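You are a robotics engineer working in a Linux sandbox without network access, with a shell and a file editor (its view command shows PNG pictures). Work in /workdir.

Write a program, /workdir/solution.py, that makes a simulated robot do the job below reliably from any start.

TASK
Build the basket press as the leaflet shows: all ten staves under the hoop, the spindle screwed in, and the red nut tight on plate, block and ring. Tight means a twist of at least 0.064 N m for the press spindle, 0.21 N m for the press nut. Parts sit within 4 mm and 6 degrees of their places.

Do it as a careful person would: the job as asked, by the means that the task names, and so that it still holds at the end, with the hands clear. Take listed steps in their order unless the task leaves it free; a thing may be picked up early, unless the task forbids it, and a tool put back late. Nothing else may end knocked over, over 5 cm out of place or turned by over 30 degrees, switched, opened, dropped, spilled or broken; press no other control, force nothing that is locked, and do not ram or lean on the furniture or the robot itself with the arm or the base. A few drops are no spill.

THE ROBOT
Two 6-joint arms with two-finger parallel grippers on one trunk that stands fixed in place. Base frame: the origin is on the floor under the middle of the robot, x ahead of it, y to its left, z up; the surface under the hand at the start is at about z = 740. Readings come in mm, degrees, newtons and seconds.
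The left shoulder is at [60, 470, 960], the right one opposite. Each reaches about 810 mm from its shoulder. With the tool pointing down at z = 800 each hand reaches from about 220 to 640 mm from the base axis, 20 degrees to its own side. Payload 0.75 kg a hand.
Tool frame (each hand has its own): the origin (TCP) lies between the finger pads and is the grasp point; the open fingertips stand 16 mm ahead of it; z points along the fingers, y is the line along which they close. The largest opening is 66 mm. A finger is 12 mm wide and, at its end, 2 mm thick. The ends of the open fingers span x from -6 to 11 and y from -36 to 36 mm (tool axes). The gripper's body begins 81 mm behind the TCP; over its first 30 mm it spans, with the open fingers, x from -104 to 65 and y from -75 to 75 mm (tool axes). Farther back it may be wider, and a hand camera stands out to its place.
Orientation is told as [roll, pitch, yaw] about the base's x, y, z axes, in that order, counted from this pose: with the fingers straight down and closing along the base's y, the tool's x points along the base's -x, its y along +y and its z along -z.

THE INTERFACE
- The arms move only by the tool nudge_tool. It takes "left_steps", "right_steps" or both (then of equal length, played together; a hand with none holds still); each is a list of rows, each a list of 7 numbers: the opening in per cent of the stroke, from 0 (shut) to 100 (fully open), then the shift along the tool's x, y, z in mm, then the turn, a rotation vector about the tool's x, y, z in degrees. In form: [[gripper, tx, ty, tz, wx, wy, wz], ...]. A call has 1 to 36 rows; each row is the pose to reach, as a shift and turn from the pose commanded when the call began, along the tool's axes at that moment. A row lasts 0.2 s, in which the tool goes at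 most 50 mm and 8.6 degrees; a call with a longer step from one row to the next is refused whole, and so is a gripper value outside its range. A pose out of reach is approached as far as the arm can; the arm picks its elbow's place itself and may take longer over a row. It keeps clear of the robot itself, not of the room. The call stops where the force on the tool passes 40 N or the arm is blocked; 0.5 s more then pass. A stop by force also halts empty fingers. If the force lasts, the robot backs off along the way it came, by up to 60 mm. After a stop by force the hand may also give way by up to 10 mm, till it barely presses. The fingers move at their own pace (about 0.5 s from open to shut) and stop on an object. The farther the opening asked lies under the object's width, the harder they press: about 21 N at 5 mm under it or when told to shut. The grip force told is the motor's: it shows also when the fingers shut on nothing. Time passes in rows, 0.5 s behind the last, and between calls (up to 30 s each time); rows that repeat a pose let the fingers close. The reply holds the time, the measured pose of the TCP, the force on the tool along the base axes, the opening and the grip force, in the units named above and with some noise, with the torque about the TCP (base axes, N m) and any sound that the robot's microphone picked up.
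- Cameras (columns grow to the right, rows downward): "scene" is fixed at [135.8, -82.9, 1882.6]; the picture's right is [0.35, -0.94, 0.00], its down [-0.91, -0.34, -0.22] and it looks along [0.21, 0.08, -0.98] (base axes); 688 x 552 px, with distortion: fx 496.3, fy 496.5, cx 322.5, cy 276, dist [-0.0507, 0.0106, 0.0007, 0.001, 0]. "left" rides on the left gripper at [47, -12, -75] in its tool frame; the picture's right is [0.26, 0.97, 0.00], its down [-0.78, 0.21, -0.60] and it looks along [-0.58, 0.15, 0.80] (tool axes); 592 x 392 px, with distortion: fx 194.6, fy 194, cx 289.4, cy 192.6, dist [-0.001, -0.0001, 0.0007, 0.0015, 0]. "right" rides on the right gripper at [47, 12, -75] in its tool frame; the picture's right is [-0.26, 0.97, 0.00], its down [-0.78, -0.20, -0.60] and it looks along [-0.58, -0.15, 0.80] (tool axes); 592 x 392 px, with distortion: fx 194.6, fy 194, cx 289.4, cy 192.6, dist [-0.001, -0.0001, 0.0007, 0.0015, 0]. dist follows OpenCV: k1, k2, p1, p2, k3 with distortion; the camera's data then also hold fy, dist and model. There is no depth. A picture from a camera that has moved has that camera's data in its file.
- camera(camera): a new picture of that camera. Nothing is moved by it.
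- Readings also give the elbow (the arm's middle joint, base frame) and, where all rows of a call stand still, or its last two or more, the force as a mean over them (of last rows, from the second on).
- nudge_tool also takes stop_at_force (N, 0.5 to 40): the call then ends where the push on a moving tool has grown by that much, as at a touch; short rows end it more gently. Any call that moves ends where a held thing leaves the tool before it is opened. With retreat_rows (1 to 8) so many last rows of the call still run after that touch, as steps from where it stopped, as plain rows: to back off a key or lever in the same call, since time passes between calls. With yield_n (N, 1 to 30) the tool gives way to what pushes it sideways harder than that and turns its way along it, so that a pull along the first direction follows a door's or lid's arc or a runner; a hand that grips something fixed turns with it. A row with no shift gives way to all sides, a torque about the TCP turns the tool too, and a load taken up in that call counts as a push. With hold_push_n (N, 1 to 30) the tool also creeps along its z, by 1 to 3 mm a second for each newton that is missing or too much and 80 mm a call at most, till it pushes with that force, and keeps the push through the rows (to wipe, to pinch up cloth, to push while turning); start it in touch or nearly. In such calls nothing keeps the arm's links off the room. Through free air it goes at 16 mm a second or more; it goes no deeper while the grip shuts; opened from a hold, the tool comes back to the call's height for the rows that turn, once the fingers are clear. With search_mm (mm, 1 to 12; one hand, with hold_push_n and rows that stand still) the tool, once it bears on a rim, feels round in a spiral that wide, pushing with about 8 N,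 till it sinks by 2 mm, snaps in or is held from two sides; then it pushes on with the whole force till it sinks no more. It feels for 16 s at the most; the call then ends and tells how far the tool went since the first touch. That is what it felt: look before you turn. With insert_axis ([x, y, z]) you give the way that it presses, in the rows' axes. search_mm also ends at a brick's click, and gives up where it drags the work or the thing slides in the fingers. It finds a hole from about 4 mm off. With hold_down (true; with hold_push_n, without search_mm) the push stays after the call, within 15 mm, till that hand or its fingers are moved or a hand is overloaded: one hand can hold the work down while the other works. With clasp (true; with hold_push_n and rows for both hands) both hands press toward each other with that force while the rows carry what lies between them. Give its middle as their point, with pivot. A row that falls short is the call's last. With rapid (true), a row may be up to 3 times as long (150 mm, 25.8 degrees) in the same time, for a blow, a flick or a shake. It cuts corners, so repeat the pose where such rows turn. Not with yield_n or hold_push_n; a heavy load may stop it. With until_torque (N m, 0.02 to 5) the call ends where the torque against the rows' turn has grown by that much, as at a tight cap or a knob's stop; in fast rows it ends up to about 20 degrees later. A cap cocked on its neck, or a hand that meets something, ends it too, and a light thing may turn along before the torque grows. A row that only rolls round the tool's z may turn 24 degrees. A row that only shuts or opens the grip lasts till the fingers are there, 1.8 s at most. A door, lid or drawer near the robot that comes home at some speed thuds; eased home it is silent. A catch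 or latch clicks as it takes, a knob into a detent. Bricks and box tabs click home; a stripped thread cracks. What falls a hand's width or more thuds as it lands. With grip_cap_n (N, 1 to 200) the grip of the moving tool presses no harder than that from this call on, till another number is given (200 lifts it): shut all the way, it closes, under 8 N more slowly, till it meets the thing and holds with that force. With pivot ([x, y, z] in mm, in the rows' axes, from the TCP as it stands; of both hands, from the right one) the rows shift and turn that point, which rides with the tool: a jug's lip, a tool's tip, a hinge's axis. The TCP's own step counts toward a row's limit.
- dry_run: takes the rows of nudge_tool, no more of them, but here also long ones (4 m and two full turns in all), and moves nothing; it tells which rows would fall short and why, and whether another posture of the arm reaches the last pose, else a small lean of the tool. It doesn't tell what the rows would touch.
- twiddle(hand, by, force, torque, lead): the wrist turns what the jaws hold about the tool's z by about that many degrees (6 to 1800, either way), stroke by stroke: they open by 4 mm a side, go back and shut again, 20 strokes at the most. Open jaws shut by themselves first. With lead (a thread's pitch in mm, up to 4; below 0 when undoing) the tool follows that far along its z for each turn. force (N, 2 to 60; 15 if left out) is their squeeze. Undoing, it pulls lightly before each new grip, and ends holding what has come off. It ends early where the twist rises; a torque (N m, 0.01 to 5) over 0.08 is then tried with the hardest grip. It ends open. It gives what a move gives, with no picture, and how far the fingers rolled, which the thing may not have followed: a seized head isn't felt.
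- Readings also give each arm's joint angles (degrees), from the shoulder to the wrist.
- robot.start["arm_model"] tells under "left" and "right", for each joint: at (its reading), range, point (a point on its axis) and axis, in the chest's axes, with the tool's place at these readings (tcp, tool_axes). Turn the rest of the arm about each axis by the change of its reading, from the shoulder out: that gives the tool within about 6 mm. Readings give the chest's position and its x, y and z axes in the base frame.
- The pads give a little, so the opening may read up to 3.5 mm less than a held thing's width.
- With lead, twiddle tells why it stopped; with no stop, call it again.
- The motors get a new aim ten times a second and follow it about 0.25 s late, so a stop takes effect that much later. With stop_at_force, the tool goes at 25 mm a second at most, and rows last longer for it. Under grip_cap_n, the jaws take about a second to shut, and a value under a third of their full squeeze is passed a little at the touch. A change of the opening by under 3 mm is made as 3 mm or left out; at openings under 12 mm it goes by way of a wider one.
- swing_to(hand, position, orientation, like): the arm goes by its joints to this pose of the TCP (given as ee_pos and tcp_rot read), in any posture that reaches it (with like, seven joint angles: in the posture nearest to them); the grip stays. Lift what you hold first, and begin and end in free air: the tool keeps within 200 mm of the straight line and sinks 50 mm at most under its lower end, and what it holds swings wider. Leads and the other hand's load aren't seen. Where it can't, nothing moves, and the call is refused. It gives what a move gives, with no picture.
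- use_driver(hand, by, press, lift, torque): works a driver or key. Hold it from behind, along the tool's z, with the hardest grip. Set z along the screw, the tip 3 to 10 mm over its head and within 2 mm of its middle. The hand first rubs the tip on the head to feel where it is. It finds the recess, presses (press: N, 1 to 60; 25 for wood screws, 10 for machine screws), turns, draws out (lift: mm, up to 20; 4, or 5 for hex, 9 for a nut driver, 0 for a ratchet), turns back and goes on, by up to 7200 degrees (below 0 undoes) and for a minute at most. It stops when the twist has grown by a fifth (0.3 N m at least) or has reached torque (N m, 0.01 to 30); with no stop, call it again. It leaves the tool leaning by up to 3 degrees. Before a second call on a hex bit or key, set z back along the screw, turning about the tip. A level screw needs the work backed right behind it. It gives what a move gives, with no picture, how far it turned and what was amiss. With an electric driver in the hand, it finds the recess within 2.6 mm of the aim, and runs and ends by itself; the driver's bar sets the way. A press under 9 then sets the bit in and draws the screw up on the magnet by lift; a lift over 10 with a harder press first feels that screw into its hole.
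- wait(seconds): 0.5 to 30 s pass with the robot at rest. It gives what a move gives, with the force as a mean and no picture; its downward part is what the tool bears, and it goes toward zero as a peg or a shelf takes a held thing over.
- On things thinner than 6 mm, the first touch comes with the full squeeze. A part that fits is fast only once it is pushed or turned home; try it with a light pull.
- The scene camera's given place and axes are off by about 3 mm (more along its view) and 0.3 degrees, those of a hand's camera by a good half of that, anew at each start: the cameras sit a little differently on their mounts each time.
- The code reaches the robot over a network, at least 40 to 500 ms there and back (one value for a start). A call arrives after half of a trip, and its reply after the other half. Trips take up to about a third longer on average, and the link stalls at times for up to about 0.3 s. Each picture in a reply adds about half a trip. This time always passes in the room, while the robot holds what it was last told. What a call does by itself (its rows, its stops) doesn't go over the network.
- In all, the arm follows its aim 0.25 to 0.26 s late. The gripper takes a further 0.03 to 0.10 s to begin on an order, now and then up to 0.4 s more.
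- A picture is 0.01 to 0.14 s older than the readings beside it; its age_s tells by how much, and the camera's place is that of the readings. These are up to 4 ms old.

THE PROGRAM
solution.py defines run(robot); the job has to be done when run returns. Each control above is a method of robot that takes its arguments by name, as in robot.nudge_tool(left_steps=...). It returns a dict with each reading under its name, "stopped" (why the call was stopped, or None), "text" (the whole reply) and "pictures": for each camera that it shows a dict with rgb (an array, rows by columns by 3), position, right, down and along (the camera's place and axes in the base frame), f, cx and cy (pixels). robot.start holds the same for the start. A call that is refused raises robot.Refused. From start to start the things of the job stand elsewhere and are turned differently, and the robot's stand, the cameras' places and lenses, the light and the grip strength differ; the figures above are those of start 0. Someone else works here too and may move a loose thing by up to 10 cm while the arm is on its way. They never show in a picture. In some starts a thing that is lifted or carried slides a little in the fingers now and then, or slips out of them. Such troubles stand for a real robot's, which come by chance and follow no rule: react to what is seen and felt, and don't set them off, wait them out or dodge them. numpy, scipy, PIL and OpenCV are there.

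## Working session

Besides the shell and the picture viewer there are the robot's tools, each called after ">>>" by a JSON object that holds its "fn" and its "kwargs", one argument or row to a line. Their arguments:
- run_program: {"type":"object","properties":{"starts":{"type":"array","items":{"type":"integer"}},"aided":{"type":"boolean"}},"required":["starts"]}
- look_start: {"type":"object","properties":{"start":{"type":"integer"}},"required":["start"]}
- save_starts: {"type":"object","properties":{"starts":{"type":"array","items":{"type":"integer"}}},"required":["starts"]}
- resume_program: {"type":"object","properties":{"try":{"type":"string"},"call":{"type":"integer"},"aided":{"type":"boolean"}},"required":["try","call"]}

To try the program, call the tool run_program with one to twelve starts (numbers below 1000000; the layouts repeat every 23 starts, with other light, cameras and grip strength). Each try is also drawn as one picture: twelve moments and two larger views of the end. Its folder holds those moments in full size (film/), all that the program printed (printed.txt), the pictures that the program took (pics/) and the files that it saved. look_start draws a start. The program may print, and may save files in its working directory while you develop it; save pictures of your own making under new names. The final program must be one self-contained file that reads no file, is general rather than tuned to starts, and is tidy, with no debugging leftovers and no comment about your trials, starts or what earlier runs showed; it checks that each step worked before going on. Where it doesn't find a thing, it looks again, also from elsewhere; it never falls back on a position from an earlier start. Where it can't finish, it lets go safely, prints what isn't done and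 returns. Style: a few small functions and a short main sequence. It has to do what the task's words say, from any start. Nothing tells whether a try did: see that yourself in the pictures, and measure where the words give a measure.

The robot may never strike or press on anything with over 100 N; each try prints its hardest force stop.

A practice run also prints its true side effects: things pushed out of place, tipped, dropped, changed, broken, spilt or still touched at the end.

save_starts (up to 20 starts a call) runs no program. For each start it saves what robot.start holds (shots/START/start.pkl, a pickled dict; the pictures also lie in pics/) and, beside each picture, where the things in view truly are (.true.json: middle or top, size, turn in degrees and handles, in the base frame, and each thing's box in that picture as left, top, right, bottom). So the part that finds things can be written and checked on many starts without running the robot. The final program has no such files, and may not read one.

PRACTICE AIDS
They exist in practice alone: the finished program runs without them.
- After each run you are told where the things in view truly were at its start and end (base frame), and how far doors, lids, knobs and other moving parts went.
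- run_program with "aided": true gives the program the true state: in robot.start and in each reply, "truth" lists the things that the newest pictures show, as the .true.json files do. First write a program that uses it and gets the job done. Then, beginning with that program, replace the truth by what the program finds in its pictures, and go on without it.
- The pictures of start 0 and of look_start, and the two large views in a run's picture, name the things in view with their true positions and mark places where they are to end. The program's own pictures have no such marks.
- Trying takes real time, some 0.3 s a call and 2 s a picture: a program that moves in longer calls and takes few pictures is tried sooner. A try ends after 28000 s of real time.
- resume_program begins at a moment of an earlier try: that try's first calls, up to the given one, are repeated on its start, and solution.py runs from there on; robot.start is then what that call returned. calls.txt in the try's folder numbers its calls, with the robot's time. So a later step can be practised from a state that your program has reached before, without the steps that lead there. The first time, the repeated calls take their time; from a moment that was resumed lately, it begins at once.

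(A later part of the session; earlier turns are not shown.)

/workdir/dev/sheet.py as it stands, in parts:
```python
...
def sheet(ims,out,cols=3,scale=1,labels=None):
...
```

```bash
cd /workdir && cat dev/kin.py dev/ctl.py dev/vis.py dev/sheet.py
```

```text
import numpy as np
from scipy.spatial.transform import Rotation as Rot
D=np.diag([-1.,1,-1])
def rv(v): return Rot.from_rotvec(v).as_matrix()
def rx(a): return rv([a,0,0])
def ry(a): return rv([0,a,0])
def rz(a): return rv([0,0,a])
def pose(R,p):
    T=np.eye(4);T[:3,:3]=R;T[:3,3]=p;return T
def inv(T): return pose(T[:3,:3].T,-T[:3,:3].T@T[:3,3])
def rpy(r): return Rot.from_euler('xyz',r,degrees=True).as_matrix()@D
def to_rpy(R): return Rot.from_matrix(R@D).as_euler('xyz',degrees=True)
def read(r,h): return pose(rpy(r[h+'_tcp_rot']),r[h+'_ee_pos'])
def joints(r,h): return np.radians(np.delete(r[h+'_joint angles'],2))
def tool(az,tilt,roll=0):
    "tool leaning by tilt from straight down toward azimuth az (deg)"
    a,t,r=np.radians([az,tilt,roll])
    return rz(a)@ry(-t)@D@rz(r)
def campose(p):
    R=np.array([p['right'],p['down'],p['along']]).T;u,_,v=np.linalg.svd(R)
    return pose(u@v,p['position'])

SH={'left':np.array([60.,470,960]),'right':np.array([60.,-470,960])}
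SG={'left':np.array([-1.,1,1,-1,1,-1]),'right':np.ones(6)}
LO=np.radians([-175,-104,2,-175,-105,-175]);HI=np.radians([175,70,178,175,126,175])
UP=np.array([59.55,0,300]);FORE=300.;HAND=199.75
def qof(r,h): return joints(r,h)*SG[h]
def frames(h,q):
    T=pose(rz(q[0]),SH[h]);out=[T]
    for R,p in ((ry(q[1]),[0,0,0]),(ry(q[2]),UP),(rz(q[3]),[0,0,200]),(ry(q[4]),[0,0,100]),(rz(q[5]),[0,0,105])):
        T=T@pose(R,p);out.append(T)
    out.append(T@pose(np.eye(3),[0,0,HAND-105]))
    return out
def fk(h,q): return frames(h,q)[-1]
def ik(h,T,near=None):
    w=T[:3,3]-HAND*T[:3,2]-SH[h];d=np.linalg.norm(w);L=np.linalg.norm(UP);b=np.arctan2(UP[0],UP[2])
    c=(d*d-L*L-FORE**2)/(2*L*FORE)
    if abs(c)>1: return None
    e=np.arccos(c);q1=np.arctan2(w[1],w[0]);q3=e+b
    q2=np.arctan2(np.hypot(w[0],w[1]),w[2])-np.arctan2(FORE*np.sin(e),L+FORE*np.cos(e))-b
    M=(rz(q1)@ry(q2+q3)).T@T[:3,:3];sols=[]
    for s in (1,-1):
        q5=s*np.arccos(np.clip(M[2,2],-1,1));q4=np.arctan2(s*M[1,2],s*M[0,2]);q6=np.arctan2(s*M[2,1],-s*M[2,0])
        q=np.array([q1,q2,q3,q4,q5,q6])
        if (q>LO).all() and (q<HI).all(): sols.append(q)
    if not sols: return None
    if near is None: return min(sols,key=lambda q:abs(q[3]))
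    return min(sols,key=lambda q:np.abs(q-near).sum())
import pickle,time
from kin import *
AX=[2,1,1,2,1,2]
def jac(h,q,p=None):
    fr=frames(h,q);p=fr[-1][:3,3] if p is None else p
    return np.array([np.r_[np.cross(f[:3,a],p-f[:3,3]),f[:3,a]] for f,a in zip(fr,AX)]).T
def load(h,q):
    fr=frames(h,q);t=np.zeros(6)
    for n,p,m in ((2,fr[2][:3,3],.87),(4,fr[4][:3,3],1.73),(6,fr[5][:3,3]-21*fr[5][:3,0],1.)):
        for j in range(n): t[j]+=m*np.cross(p-fr[j][:3,3],[0,0,-1])@fr[j][:3,AX[j]]/1000
    return t
def droop(h,q,s):
    mid=load(h,q)*[0,.79,.52,4.3,3.3,8]
    return np.radians(mid-s*(np.array([.15,.27,.5,.22,.33,.18])+[0,.5*abs(mid[1]),0,0,0,0]))
class Link:
    def __init__(s,robot): s.robot=robot;s.r=robot.start;s.log=[('start',{},robot.start)]
    def call(s,name,**k):
        r=getattr(s.robot,name)(**k);s.log.append((name,k,r))
        if 'left_ee_pos' in r and name!='dry_run': s.r=r
        return r
    def pic(s,c): return s.call('camera',camera=c)['pictures'][c]
    def save(s): pickle.dump(s.log,open('log.pkl','wb'))
class Arm:
    def __init__(s,link,h):
        s.link=link;s.h=h;s.g=100;s.bias=np.zeros((2,6));s.dir=np.zeros(6);s.c=None
    @property
    def q(s):
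        q=qof(s.link.r,s.h);T=read(s.link.r,s.h);J=jac(s.h,q);F=fk(s.h,q)
        e=np.r_[T[:3,3]-F[:3,3],Rot.from_matrix(T[:3,:3]@F[:3,:3].T).as_rotvec()];w=1/np.r_[[.08]*3,[6e-4]*3]
        A=J*w[:,None];return q+np.linalg.solve(A.T@A+np.eye(6)/6e-4**2,A.T@(e*w))
    @property
    def width(s): return s.link.r[s.h+'_gripper_width']
    def edge(s,q,d): return droop(s.h,q,d)+np.where(d>0,s.bias[0],s.bias[1])
    def swing(s,q):
        d=np.sign(q-s.q);c=q-s.edge(q,d);T=fk(s.h,c)
        r=s.link.call('swing_to',hand=s.h,position=T[:3,3].tolist(),orientation=to_rpy(T[:3,:3]).tolist(),like=np.insert(np.degrees(c*SG[s.h]),2,0).tolist())
        s.c=c;s.dir=d;return r
    def send(s,cs,**k):
        for i in range(0,len(cs),36):
            A=inv(fk(s.h,s.c));rows=[]
            for c in cs[i:i+36]:
                d=A@fk(s.h,c);rows.append([s.g,*d[:3,3].tolist(),*Rot.from_matrix(d[:3,:3]).as_rotvec(degrees=True).tolist()])
            r=s.link.call('nudge_tool',**{s.h+'_steps':rows},**k);s.c=c
            if r['stopped']: print('STOPPED',r['stopped']);s.c=s.q-droop(s.h,s.q,0*c);break
        return r
    def follow(s,path,learn=.8,dead=2e-4,**k):
        prev=s.q;c=s.c.copy();cs=[];moved=np.zeros(6,bool)
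        for q in path:
            go=np.abs(q-prev)>dead;s.dir=np.where(go,np.sign(q-prev),s.dir);moved|=go
            c=np.where(go,q-s.edge(q,s.dir),c);prev=np.where(go,q,prev);cs.append(c)
        r=s.send(cs,**k)
        e=np.clip(s.q-prev,-.005,.005)*moved*learn;s.bias[0]+=e*(s.dir>0);s.bias[1]+=e*(s.dir<0)
        return r
    def settle(s,q,tol=.4,n=6,verbose=False):
        for i in range(n):
            J=jac(s.h,q);e=J@(q-s.q);size=max(np.linalg.norm(e[:3]),100*np.linalg.norm(e[3:]))
            if verbose: print('   settle',i,e[:3].round(2),np.degrees(q-s.q).round(2))
            if size<tol: break
            s.follow([q],dead=np.array([3e-4,3e-4,4e-4,15e-4,10e-4,20e-4]))
        return size
    def line(s,T,step=20,**k):
        q=s.q;A=fk(s.h,q);w=Rot.from_matrix(A[:3,:3].T@T[:3,:3]).as_rotvec();d=T[:3,3]-A[:3,3]
        n=int(max(1,np.ceil(np.linalg.norm(d)/step),np.ceil(np.degrees(np.linalg.norm(w))/5)));path=[]
        for i in range(1,n+1): q=ik(s.h,pose(A[:3,:3]@rv(w*i/n),A[:3,3]+d*i/n),q);path.append(q)
        s.follow(path,**k);return q
    def go(s,T):
        q=ik(s.h,T,s.q)
        if q is None: print('unreachable');return None
        s.swing(q);return q
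    def grip(s,mm,rows=4,**k):
        s.g=float(np.clip(mm/.66,0,100));return s.send([s.c]*rows,**k)
import numpy as np,cv2,pickle
from kin import *
from scipy.ndimage import map_coordinates
def project(p,q):
    "camera-frame points -> pixels"
    z=np.maximum(q[...,2],1e-3);x=q[...,0]/z;y=q[...,1]/z;k1,k2,p1,p2,k3=p['dist'];r=np.minimum(x*x+y*y,9);f=1+k1*r+k2*r*r
    return np.stack([p['f']*(x*f+2*p1*x*y+p2*(r+2*x*x))+p['cx'],p['fy']*(y*f+p1*(r+2*y*y)+2*p2*x*y)+p['cy']],-1)
def rays(p,uv):
    K=np.array([[p['f'],0,p['cx']],[0,p['fy'],p['cy']],[0,0,1]])
    n=cv2.undistortPoints(np.array(uv,float).reshape(-1,1,2),K,np.array(p['dist'],float))[:,0]
    return np.c_[n,np.ones(len(n))]
def tf(T,P): return np.asarray(P)@T[:3,:3].T+T[:3,3]
def twist(x): return pose(rv(x[3:]),x[:3])
def rectify(p,C,z,half=110,res=.25,centre=(0,0)):
    "C camera pose in object frame"
    X,Y=np.meshgrid(np.arange(half,-half,-res)+centre[0],np.arange(half,-half,-res)+centre[1],indexing='ij')
    uv=project(p,tf(inv(C),np.stack([X,Y,0*X+z],-1))).astype(np.float32)
    return cv2.remap(p['rgb'],uv[...,0],uv[...,1],cv2.INTER_CUBIC)
def pics(run):
    out=[];last=None
    for n,k,r in pickle.load(open(f'runs/{run}/log.pkl','rb')):
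        if 'left_ee_pos' in r and n!='dry_run': last=r
        if n=='camera':
            for c,p in r['pictures'].items(): out.append((c,p,last))
    return out
def draw(p,pts,scale=3,box=None,gamma=.7,cols=None):
    im=((p['rgb']/255.)**gamma*255).astype(np.uint8);x0,y0,x1,y1=box or (0,0,im.shape[1],im.shape[0])
    im=cv2.resize(im[y0:y1,x0:x1],None,fx=scale,fy=scale,interpolation=cv2.INTER_CUBIC)
    for k,uv in enumerate(pts):
        c=(cols or [(0,255,0),(0,255,255),(255,0,255),(255,255,0),(0,80,255)])[k%5]
        for u,v in uv:
            if abs(u)<3000 and abs(v)<3000: cv2.circle(im,(int(((u-x0+.5)*scale-.5)*16),int(((v-y0+.5)*scale-.5)*16)),12,c,-1,cv2.LINE_AA,4)
    return im

FINGER=np.array([(0,0,17),(11,0,17),(0,3,17),(11,3,17),(22,14,-36),(-25,6,-58),(-25,26,-58),(28,5,-50),(28,25,-50),(24,5,-70),(24,26,-70),(-25,5,-70),(-25,26,-70)],float)
def finger_mask(p,M,width):
    m=np.zeros(p['rgb'].shape[:2],np.uint8)
    for s in (1,-1):
        V=(FINGER+[0,width/2,0])*[1,s,1]
        for part in (V[:7],V[5:]):
            uv=project(p,tf(inv(M),part));cv2.fillConvexPoly(m,cv2.convexHull(np.clip(uv,-3000,3000).astype(np.int32)),1)
    return cv2.dilate(m,np.ones((9,9),np.uint8))>0
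def seg(a,b,n,margin=.12):
    a,b=np.array(a,float),np.array(b,float);s=np.linspace(margin,1-margin,n)[:,None]
    return np.c_[a+s*(b-a),np.tile((b-a)/np.linalg.norm(b-a),(n,1))]
def circ(r,z,n):
    a=np.arange(n)*2*np.pi/n
    return np.c_[r*np.cos(a),r*np.sin(a),0*a+z,-np.sin(a),np.cos(a),0*a]
def turned(E,a): R=rz(a);return np.c_[E[:,:3]@R.T,E[:,3:6]@R.T]
def hits(solid,eye,P,pad=0.):
    T,half,bore=solid;Ti=inv(T);o=tf(Ti,eye);d=tf(Ti,P)-o;d=np.where(np.abs(d)<1e-9,1e-9,d);h=np.array(half,float)+pad
    a=(-h-o)/d;b=(h-o)/d;lo=np.minimum(a,b);hi=np.maximum(a,b)
    if bore is None: return np.maximum(lo.max(1),0)<np.minimum(hi.min(1),1)
    A=(d[:,:2]**2).sum(1);B=d[:,:2]@o[:2];disc=B*B-A*(o[:2]@o[:2]-h[0]**2);s=np.sqrt(np.maximum(disc,0))
    t0=np.maximum(np.maximum(lo[:,2],(-B-s)/A),0);t1=np.minimum(np.minimum(hi[:,2],(-B+s)/A),1)
    rad=lambda t:np.linalg.norm(o[:2]+t[:,None]*d[:,:2],axis=1)
    return (disc>0)&(t0<t1)&(np.maximum(rad(t0),rad(t1))>bore-pad)
def prep(p):
    if 'img' not in p: p['img']=cv2.GaussianBlur(p['rgb'].astype(np.float32),(0,0),.6)
    return p['img']
def profiles(p,uv,nrm,reach,step=.5):
    img=prep(p);s=np.arange(-reach-1,reach+1+1e-6,step);tan=nrm[:,::-1]*[1,-1];acc=0
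    for k in (-1.2,0,1.2):
        g=(uv[:,None]+s[None,:,None]*nrm[:,None]+k*tan[:,None]).astype(np.float32)
        acc=acc+cv2.remap(img,g[...,0],g[...,1],cv2.INTER_CUBIC,borderMode=cv2.BORDER_REPLICATE)/3
    return s,acc
def normals(p,C,E):
    q=tf(inv(C),E[:,:3]);uv=project(p,q);d=project(p,tf(inv(C),E[:,:3]+.1*E[:,3:6]))-uv
    d/=np.linalg.norm(d,axis=1)[:,None]+1e-12
    return uv,d[:,::-1]*[1,-1],q[:,2]
import sys,glob,numpy as np,cv2
from PIL import Image
def sheet(ims,out,cols=3,scale=1,labels=None):
    ims=[np.ascontiguousarray(i) for i in ims]
    if scale!=1: ims=[cv2.resize(i,None,fx=scale,fy=scale,interpolation=cv2.INTER_CUBIC if scale>1 else cv2.INTER_AREA) for i in ims]
    H=max(i.shape[0] for i in ims);W=max(i.shape[1] for i in ims);rows=-(-len(ims)//cols)
    S=np.zeros((rows*H,cols*W,3),np.uint8)
    for k,i in enumerate(ims):
        i=i.copy()
        if labels: cv2.putText(i,str(labels[k]),(4,16),0,.55,(0,255,0),2)
        S[k//cols*H:k//cols*H+i.shape[0],k%cols*W:k%cols*W+i.shape[1]]=i
    Image.fromarray(S).save(out)
if __name__=='__main__':
    fs=sys.argv[3:]
    sheet([np.array(Image.open(f).convert('RGB')) for f in fs],'view/a.png',int(sys.argv[1]),float(sys.argv[2]),[f.split('/')[-1][:-4] for f in fs])
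```

```bash
cd /workdir && P=runs/008_start0/pics; python3 dev/sheet.py 3 1 $P/067_right.png $P/071_right.png $P/075_right.png $P/079_right.png $P/083_right.png $P/087_left.png && cp view/a.png view/a1.png; python3 dev/sheet.py 3 1 $P/093_right.png $P/095_right.png $P/099_right.png $P/101_right.png $P/105_right.png $P/107_right.png $P/111_right.png $P/113_right.png $P/117_right.png $P/119_right.png $P/123_right.png $P/125_right.png && cp view/a.png view/a2.png; python3 dev/sheet.py 3 1 $P/138_right.png $P/140_right.png $P/142_right.png $P/145_right.png $P/147_left.png $P/150_left.png && cp view/a.png view/a3.png
```

```text
(no output)
```

View /workdir/view/a1.png

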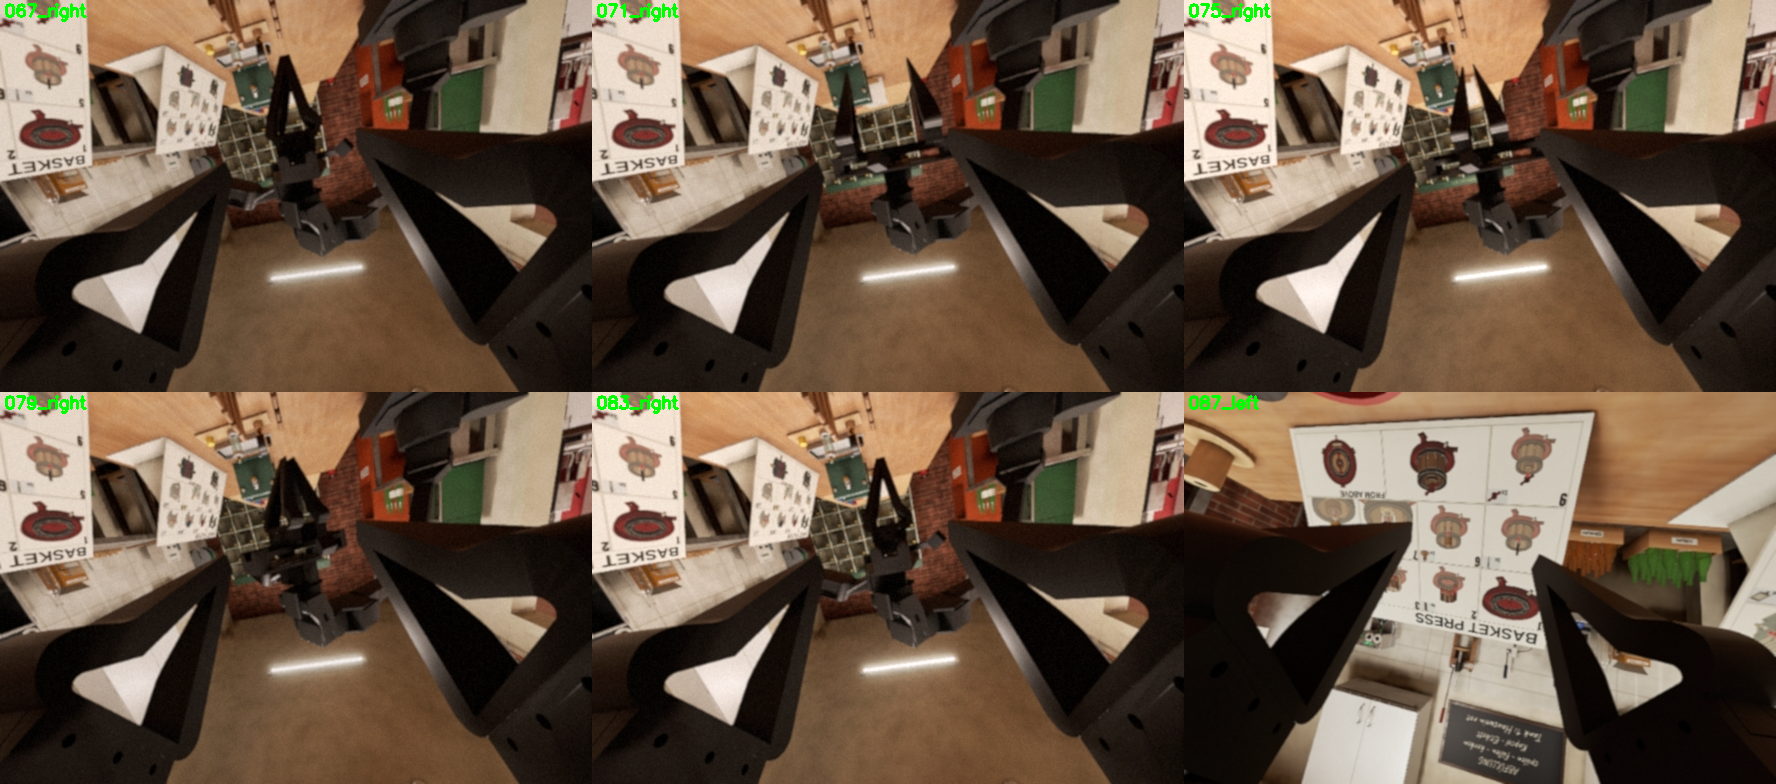

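View /workdir/view/a2.png

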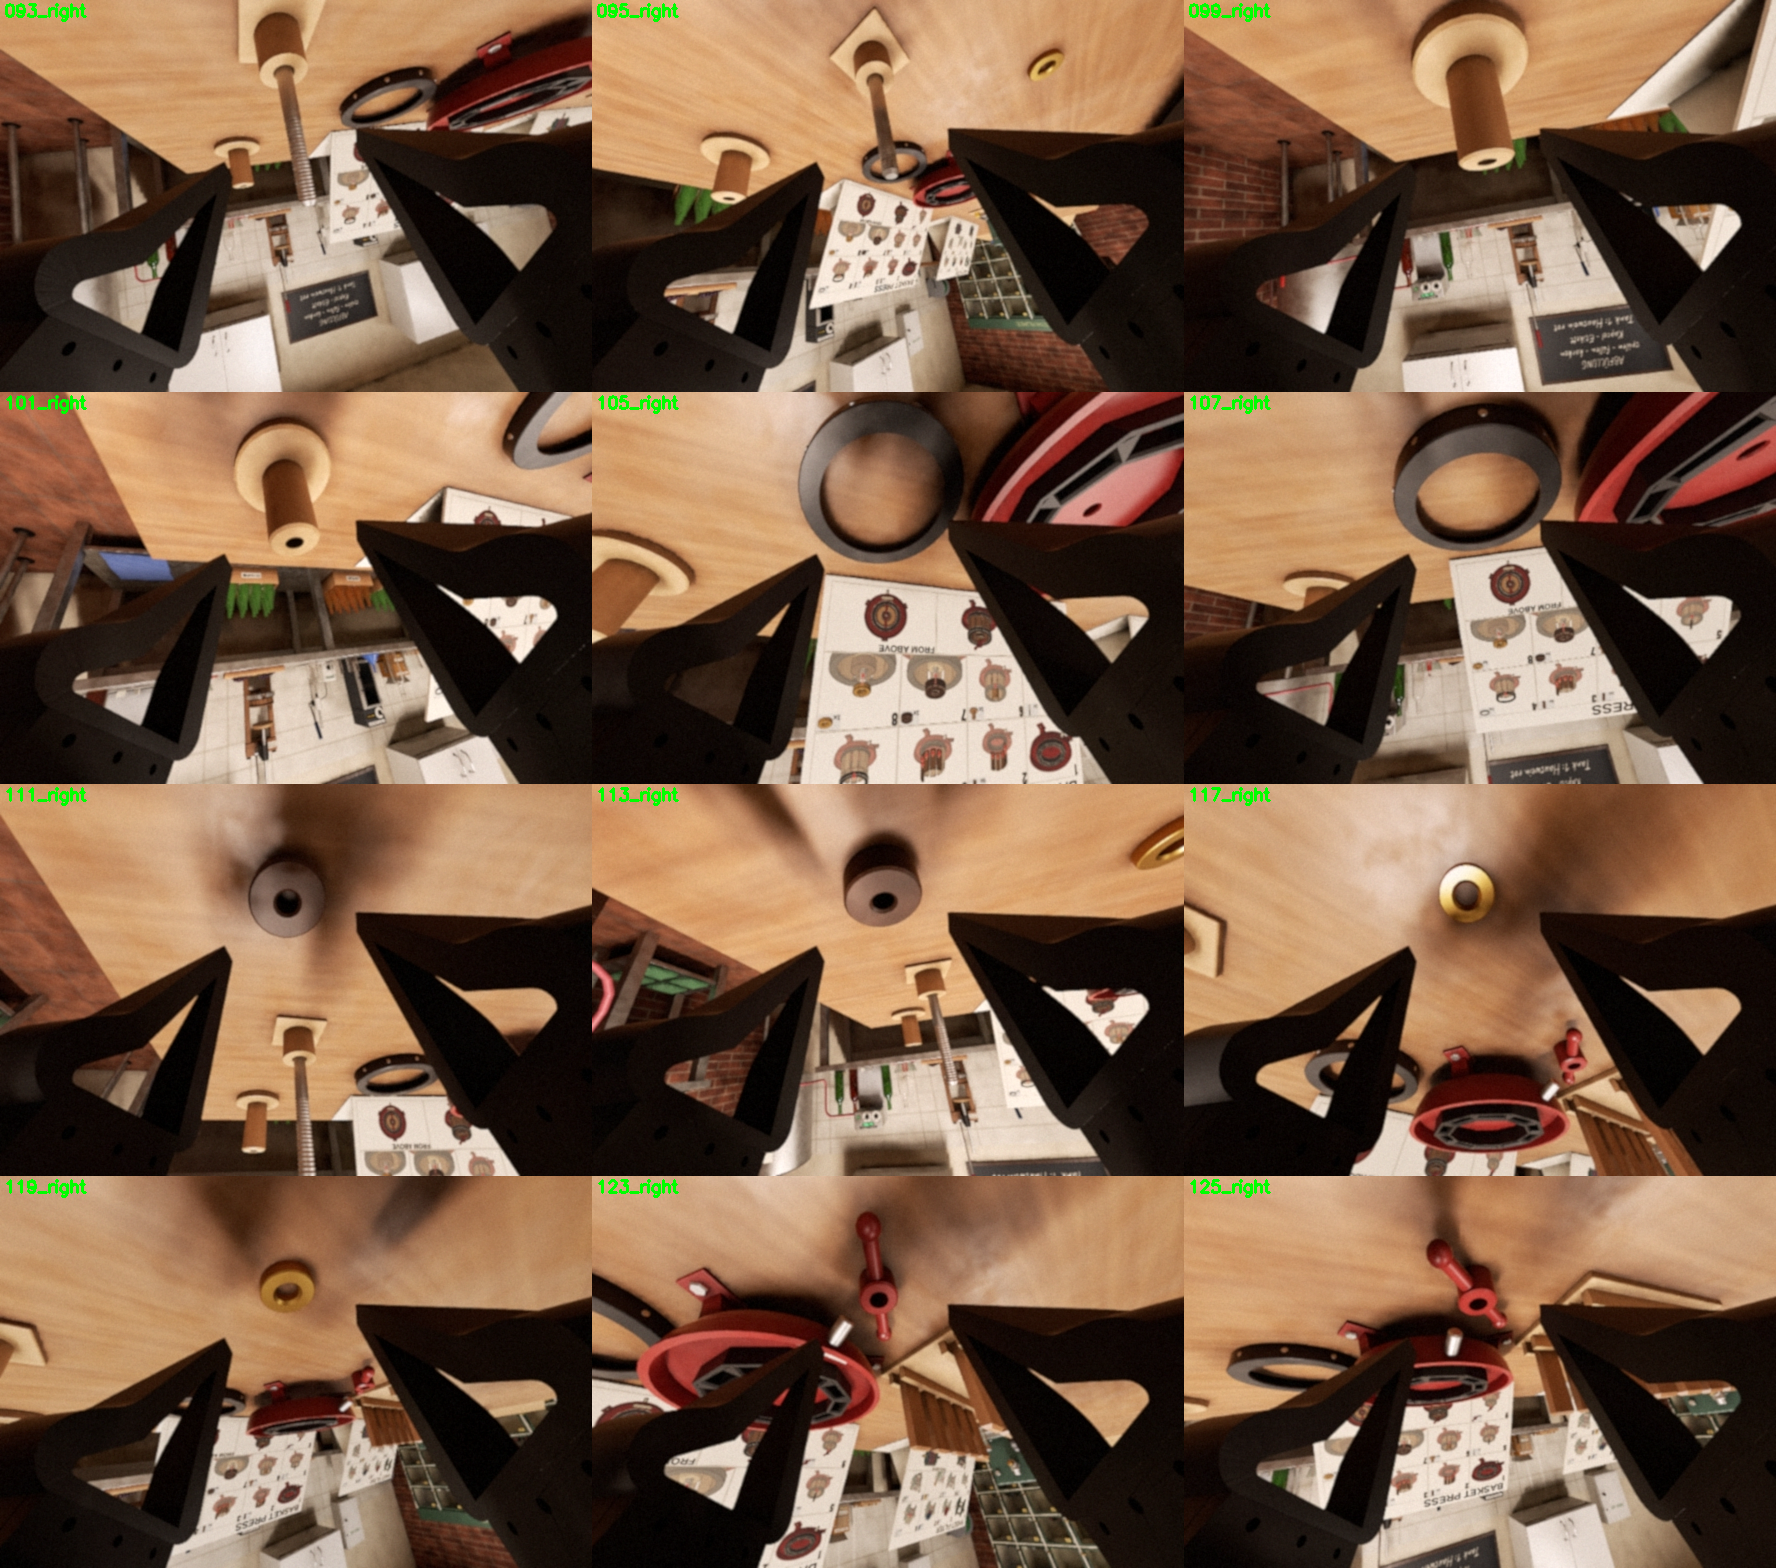

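View /workdir/view/a3.png

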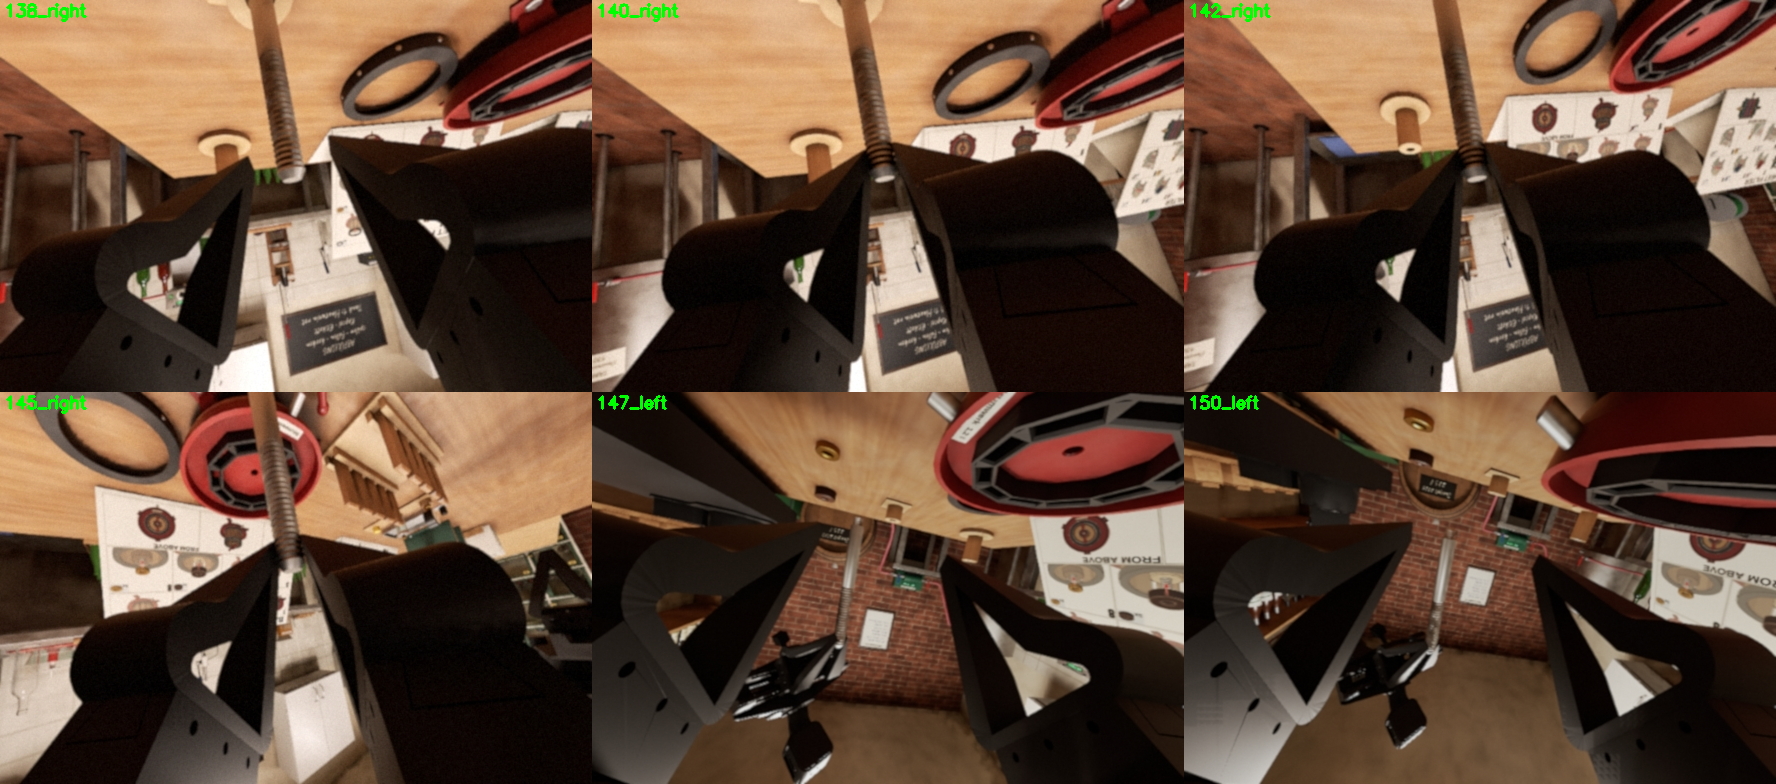

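View /workdir/start0/pics/000_scene.png

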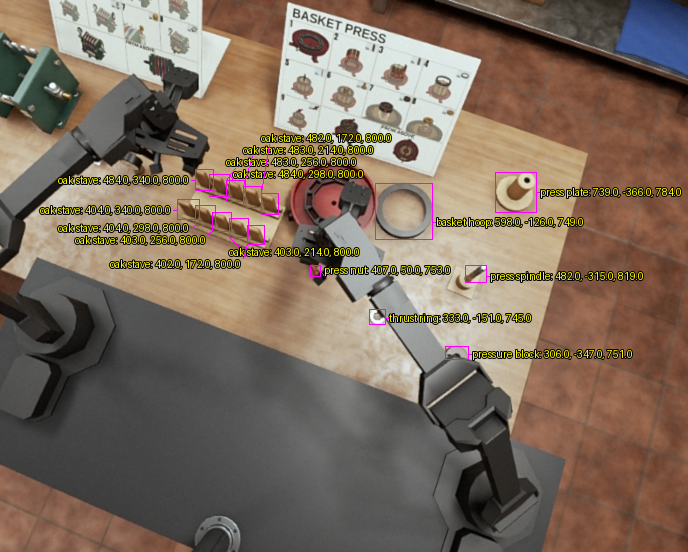

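```bash
cd /workdir && cat > dev/crop.py <<'E'
import sys,numpy as np,cv2
from PIL import Image
from sheet import sheet
# usage: crop.py cols size file:x0,y0,x1,y1[:r] ...
cols=int(sys.argv[1]);size=int(sys.argv[2]);ims=[];lab=[]
for a in sys.argv[3:]:
    f,b,*o=a.split(':');x0,y0,x1,y1=map(int,b.split(','));im=np.array(Image.open(f).convert('RGB'))[y0:y1,x0:x1]
    s=size/max(im.shape[:2]);im=cv2.resize(im,None,fx=s,fy=s,interpolation=cv2.INTER_CUBIC)
    im=((im/255.)**.7*255).astype(np.uint8)
    if o: im=im[::-1,::-1]
    ims.append(im);lab.append(f.split('/')[-1][:-4])
sheet(ims,'view/a.png',cols,1,lab)
E
P=runs/008_start0/pics; python3 dev/crop.py 3 600 $P/147_left.png:190,110,330,270:r $P/150_left.png:190,120,330,280:r $P/087_left.png:100,10,420,260:r $P/107_right.png:200,0,390,170:r $P/123_right.png:215,25,365,175:r $P/125_right.png:215,50,345,170:r $P/099_right.png:200,0,380,180:r $P/101_right.png:200,10,360,170:r $P/105_right.png:210,180,500,392:r
```

```text
(no output)
```

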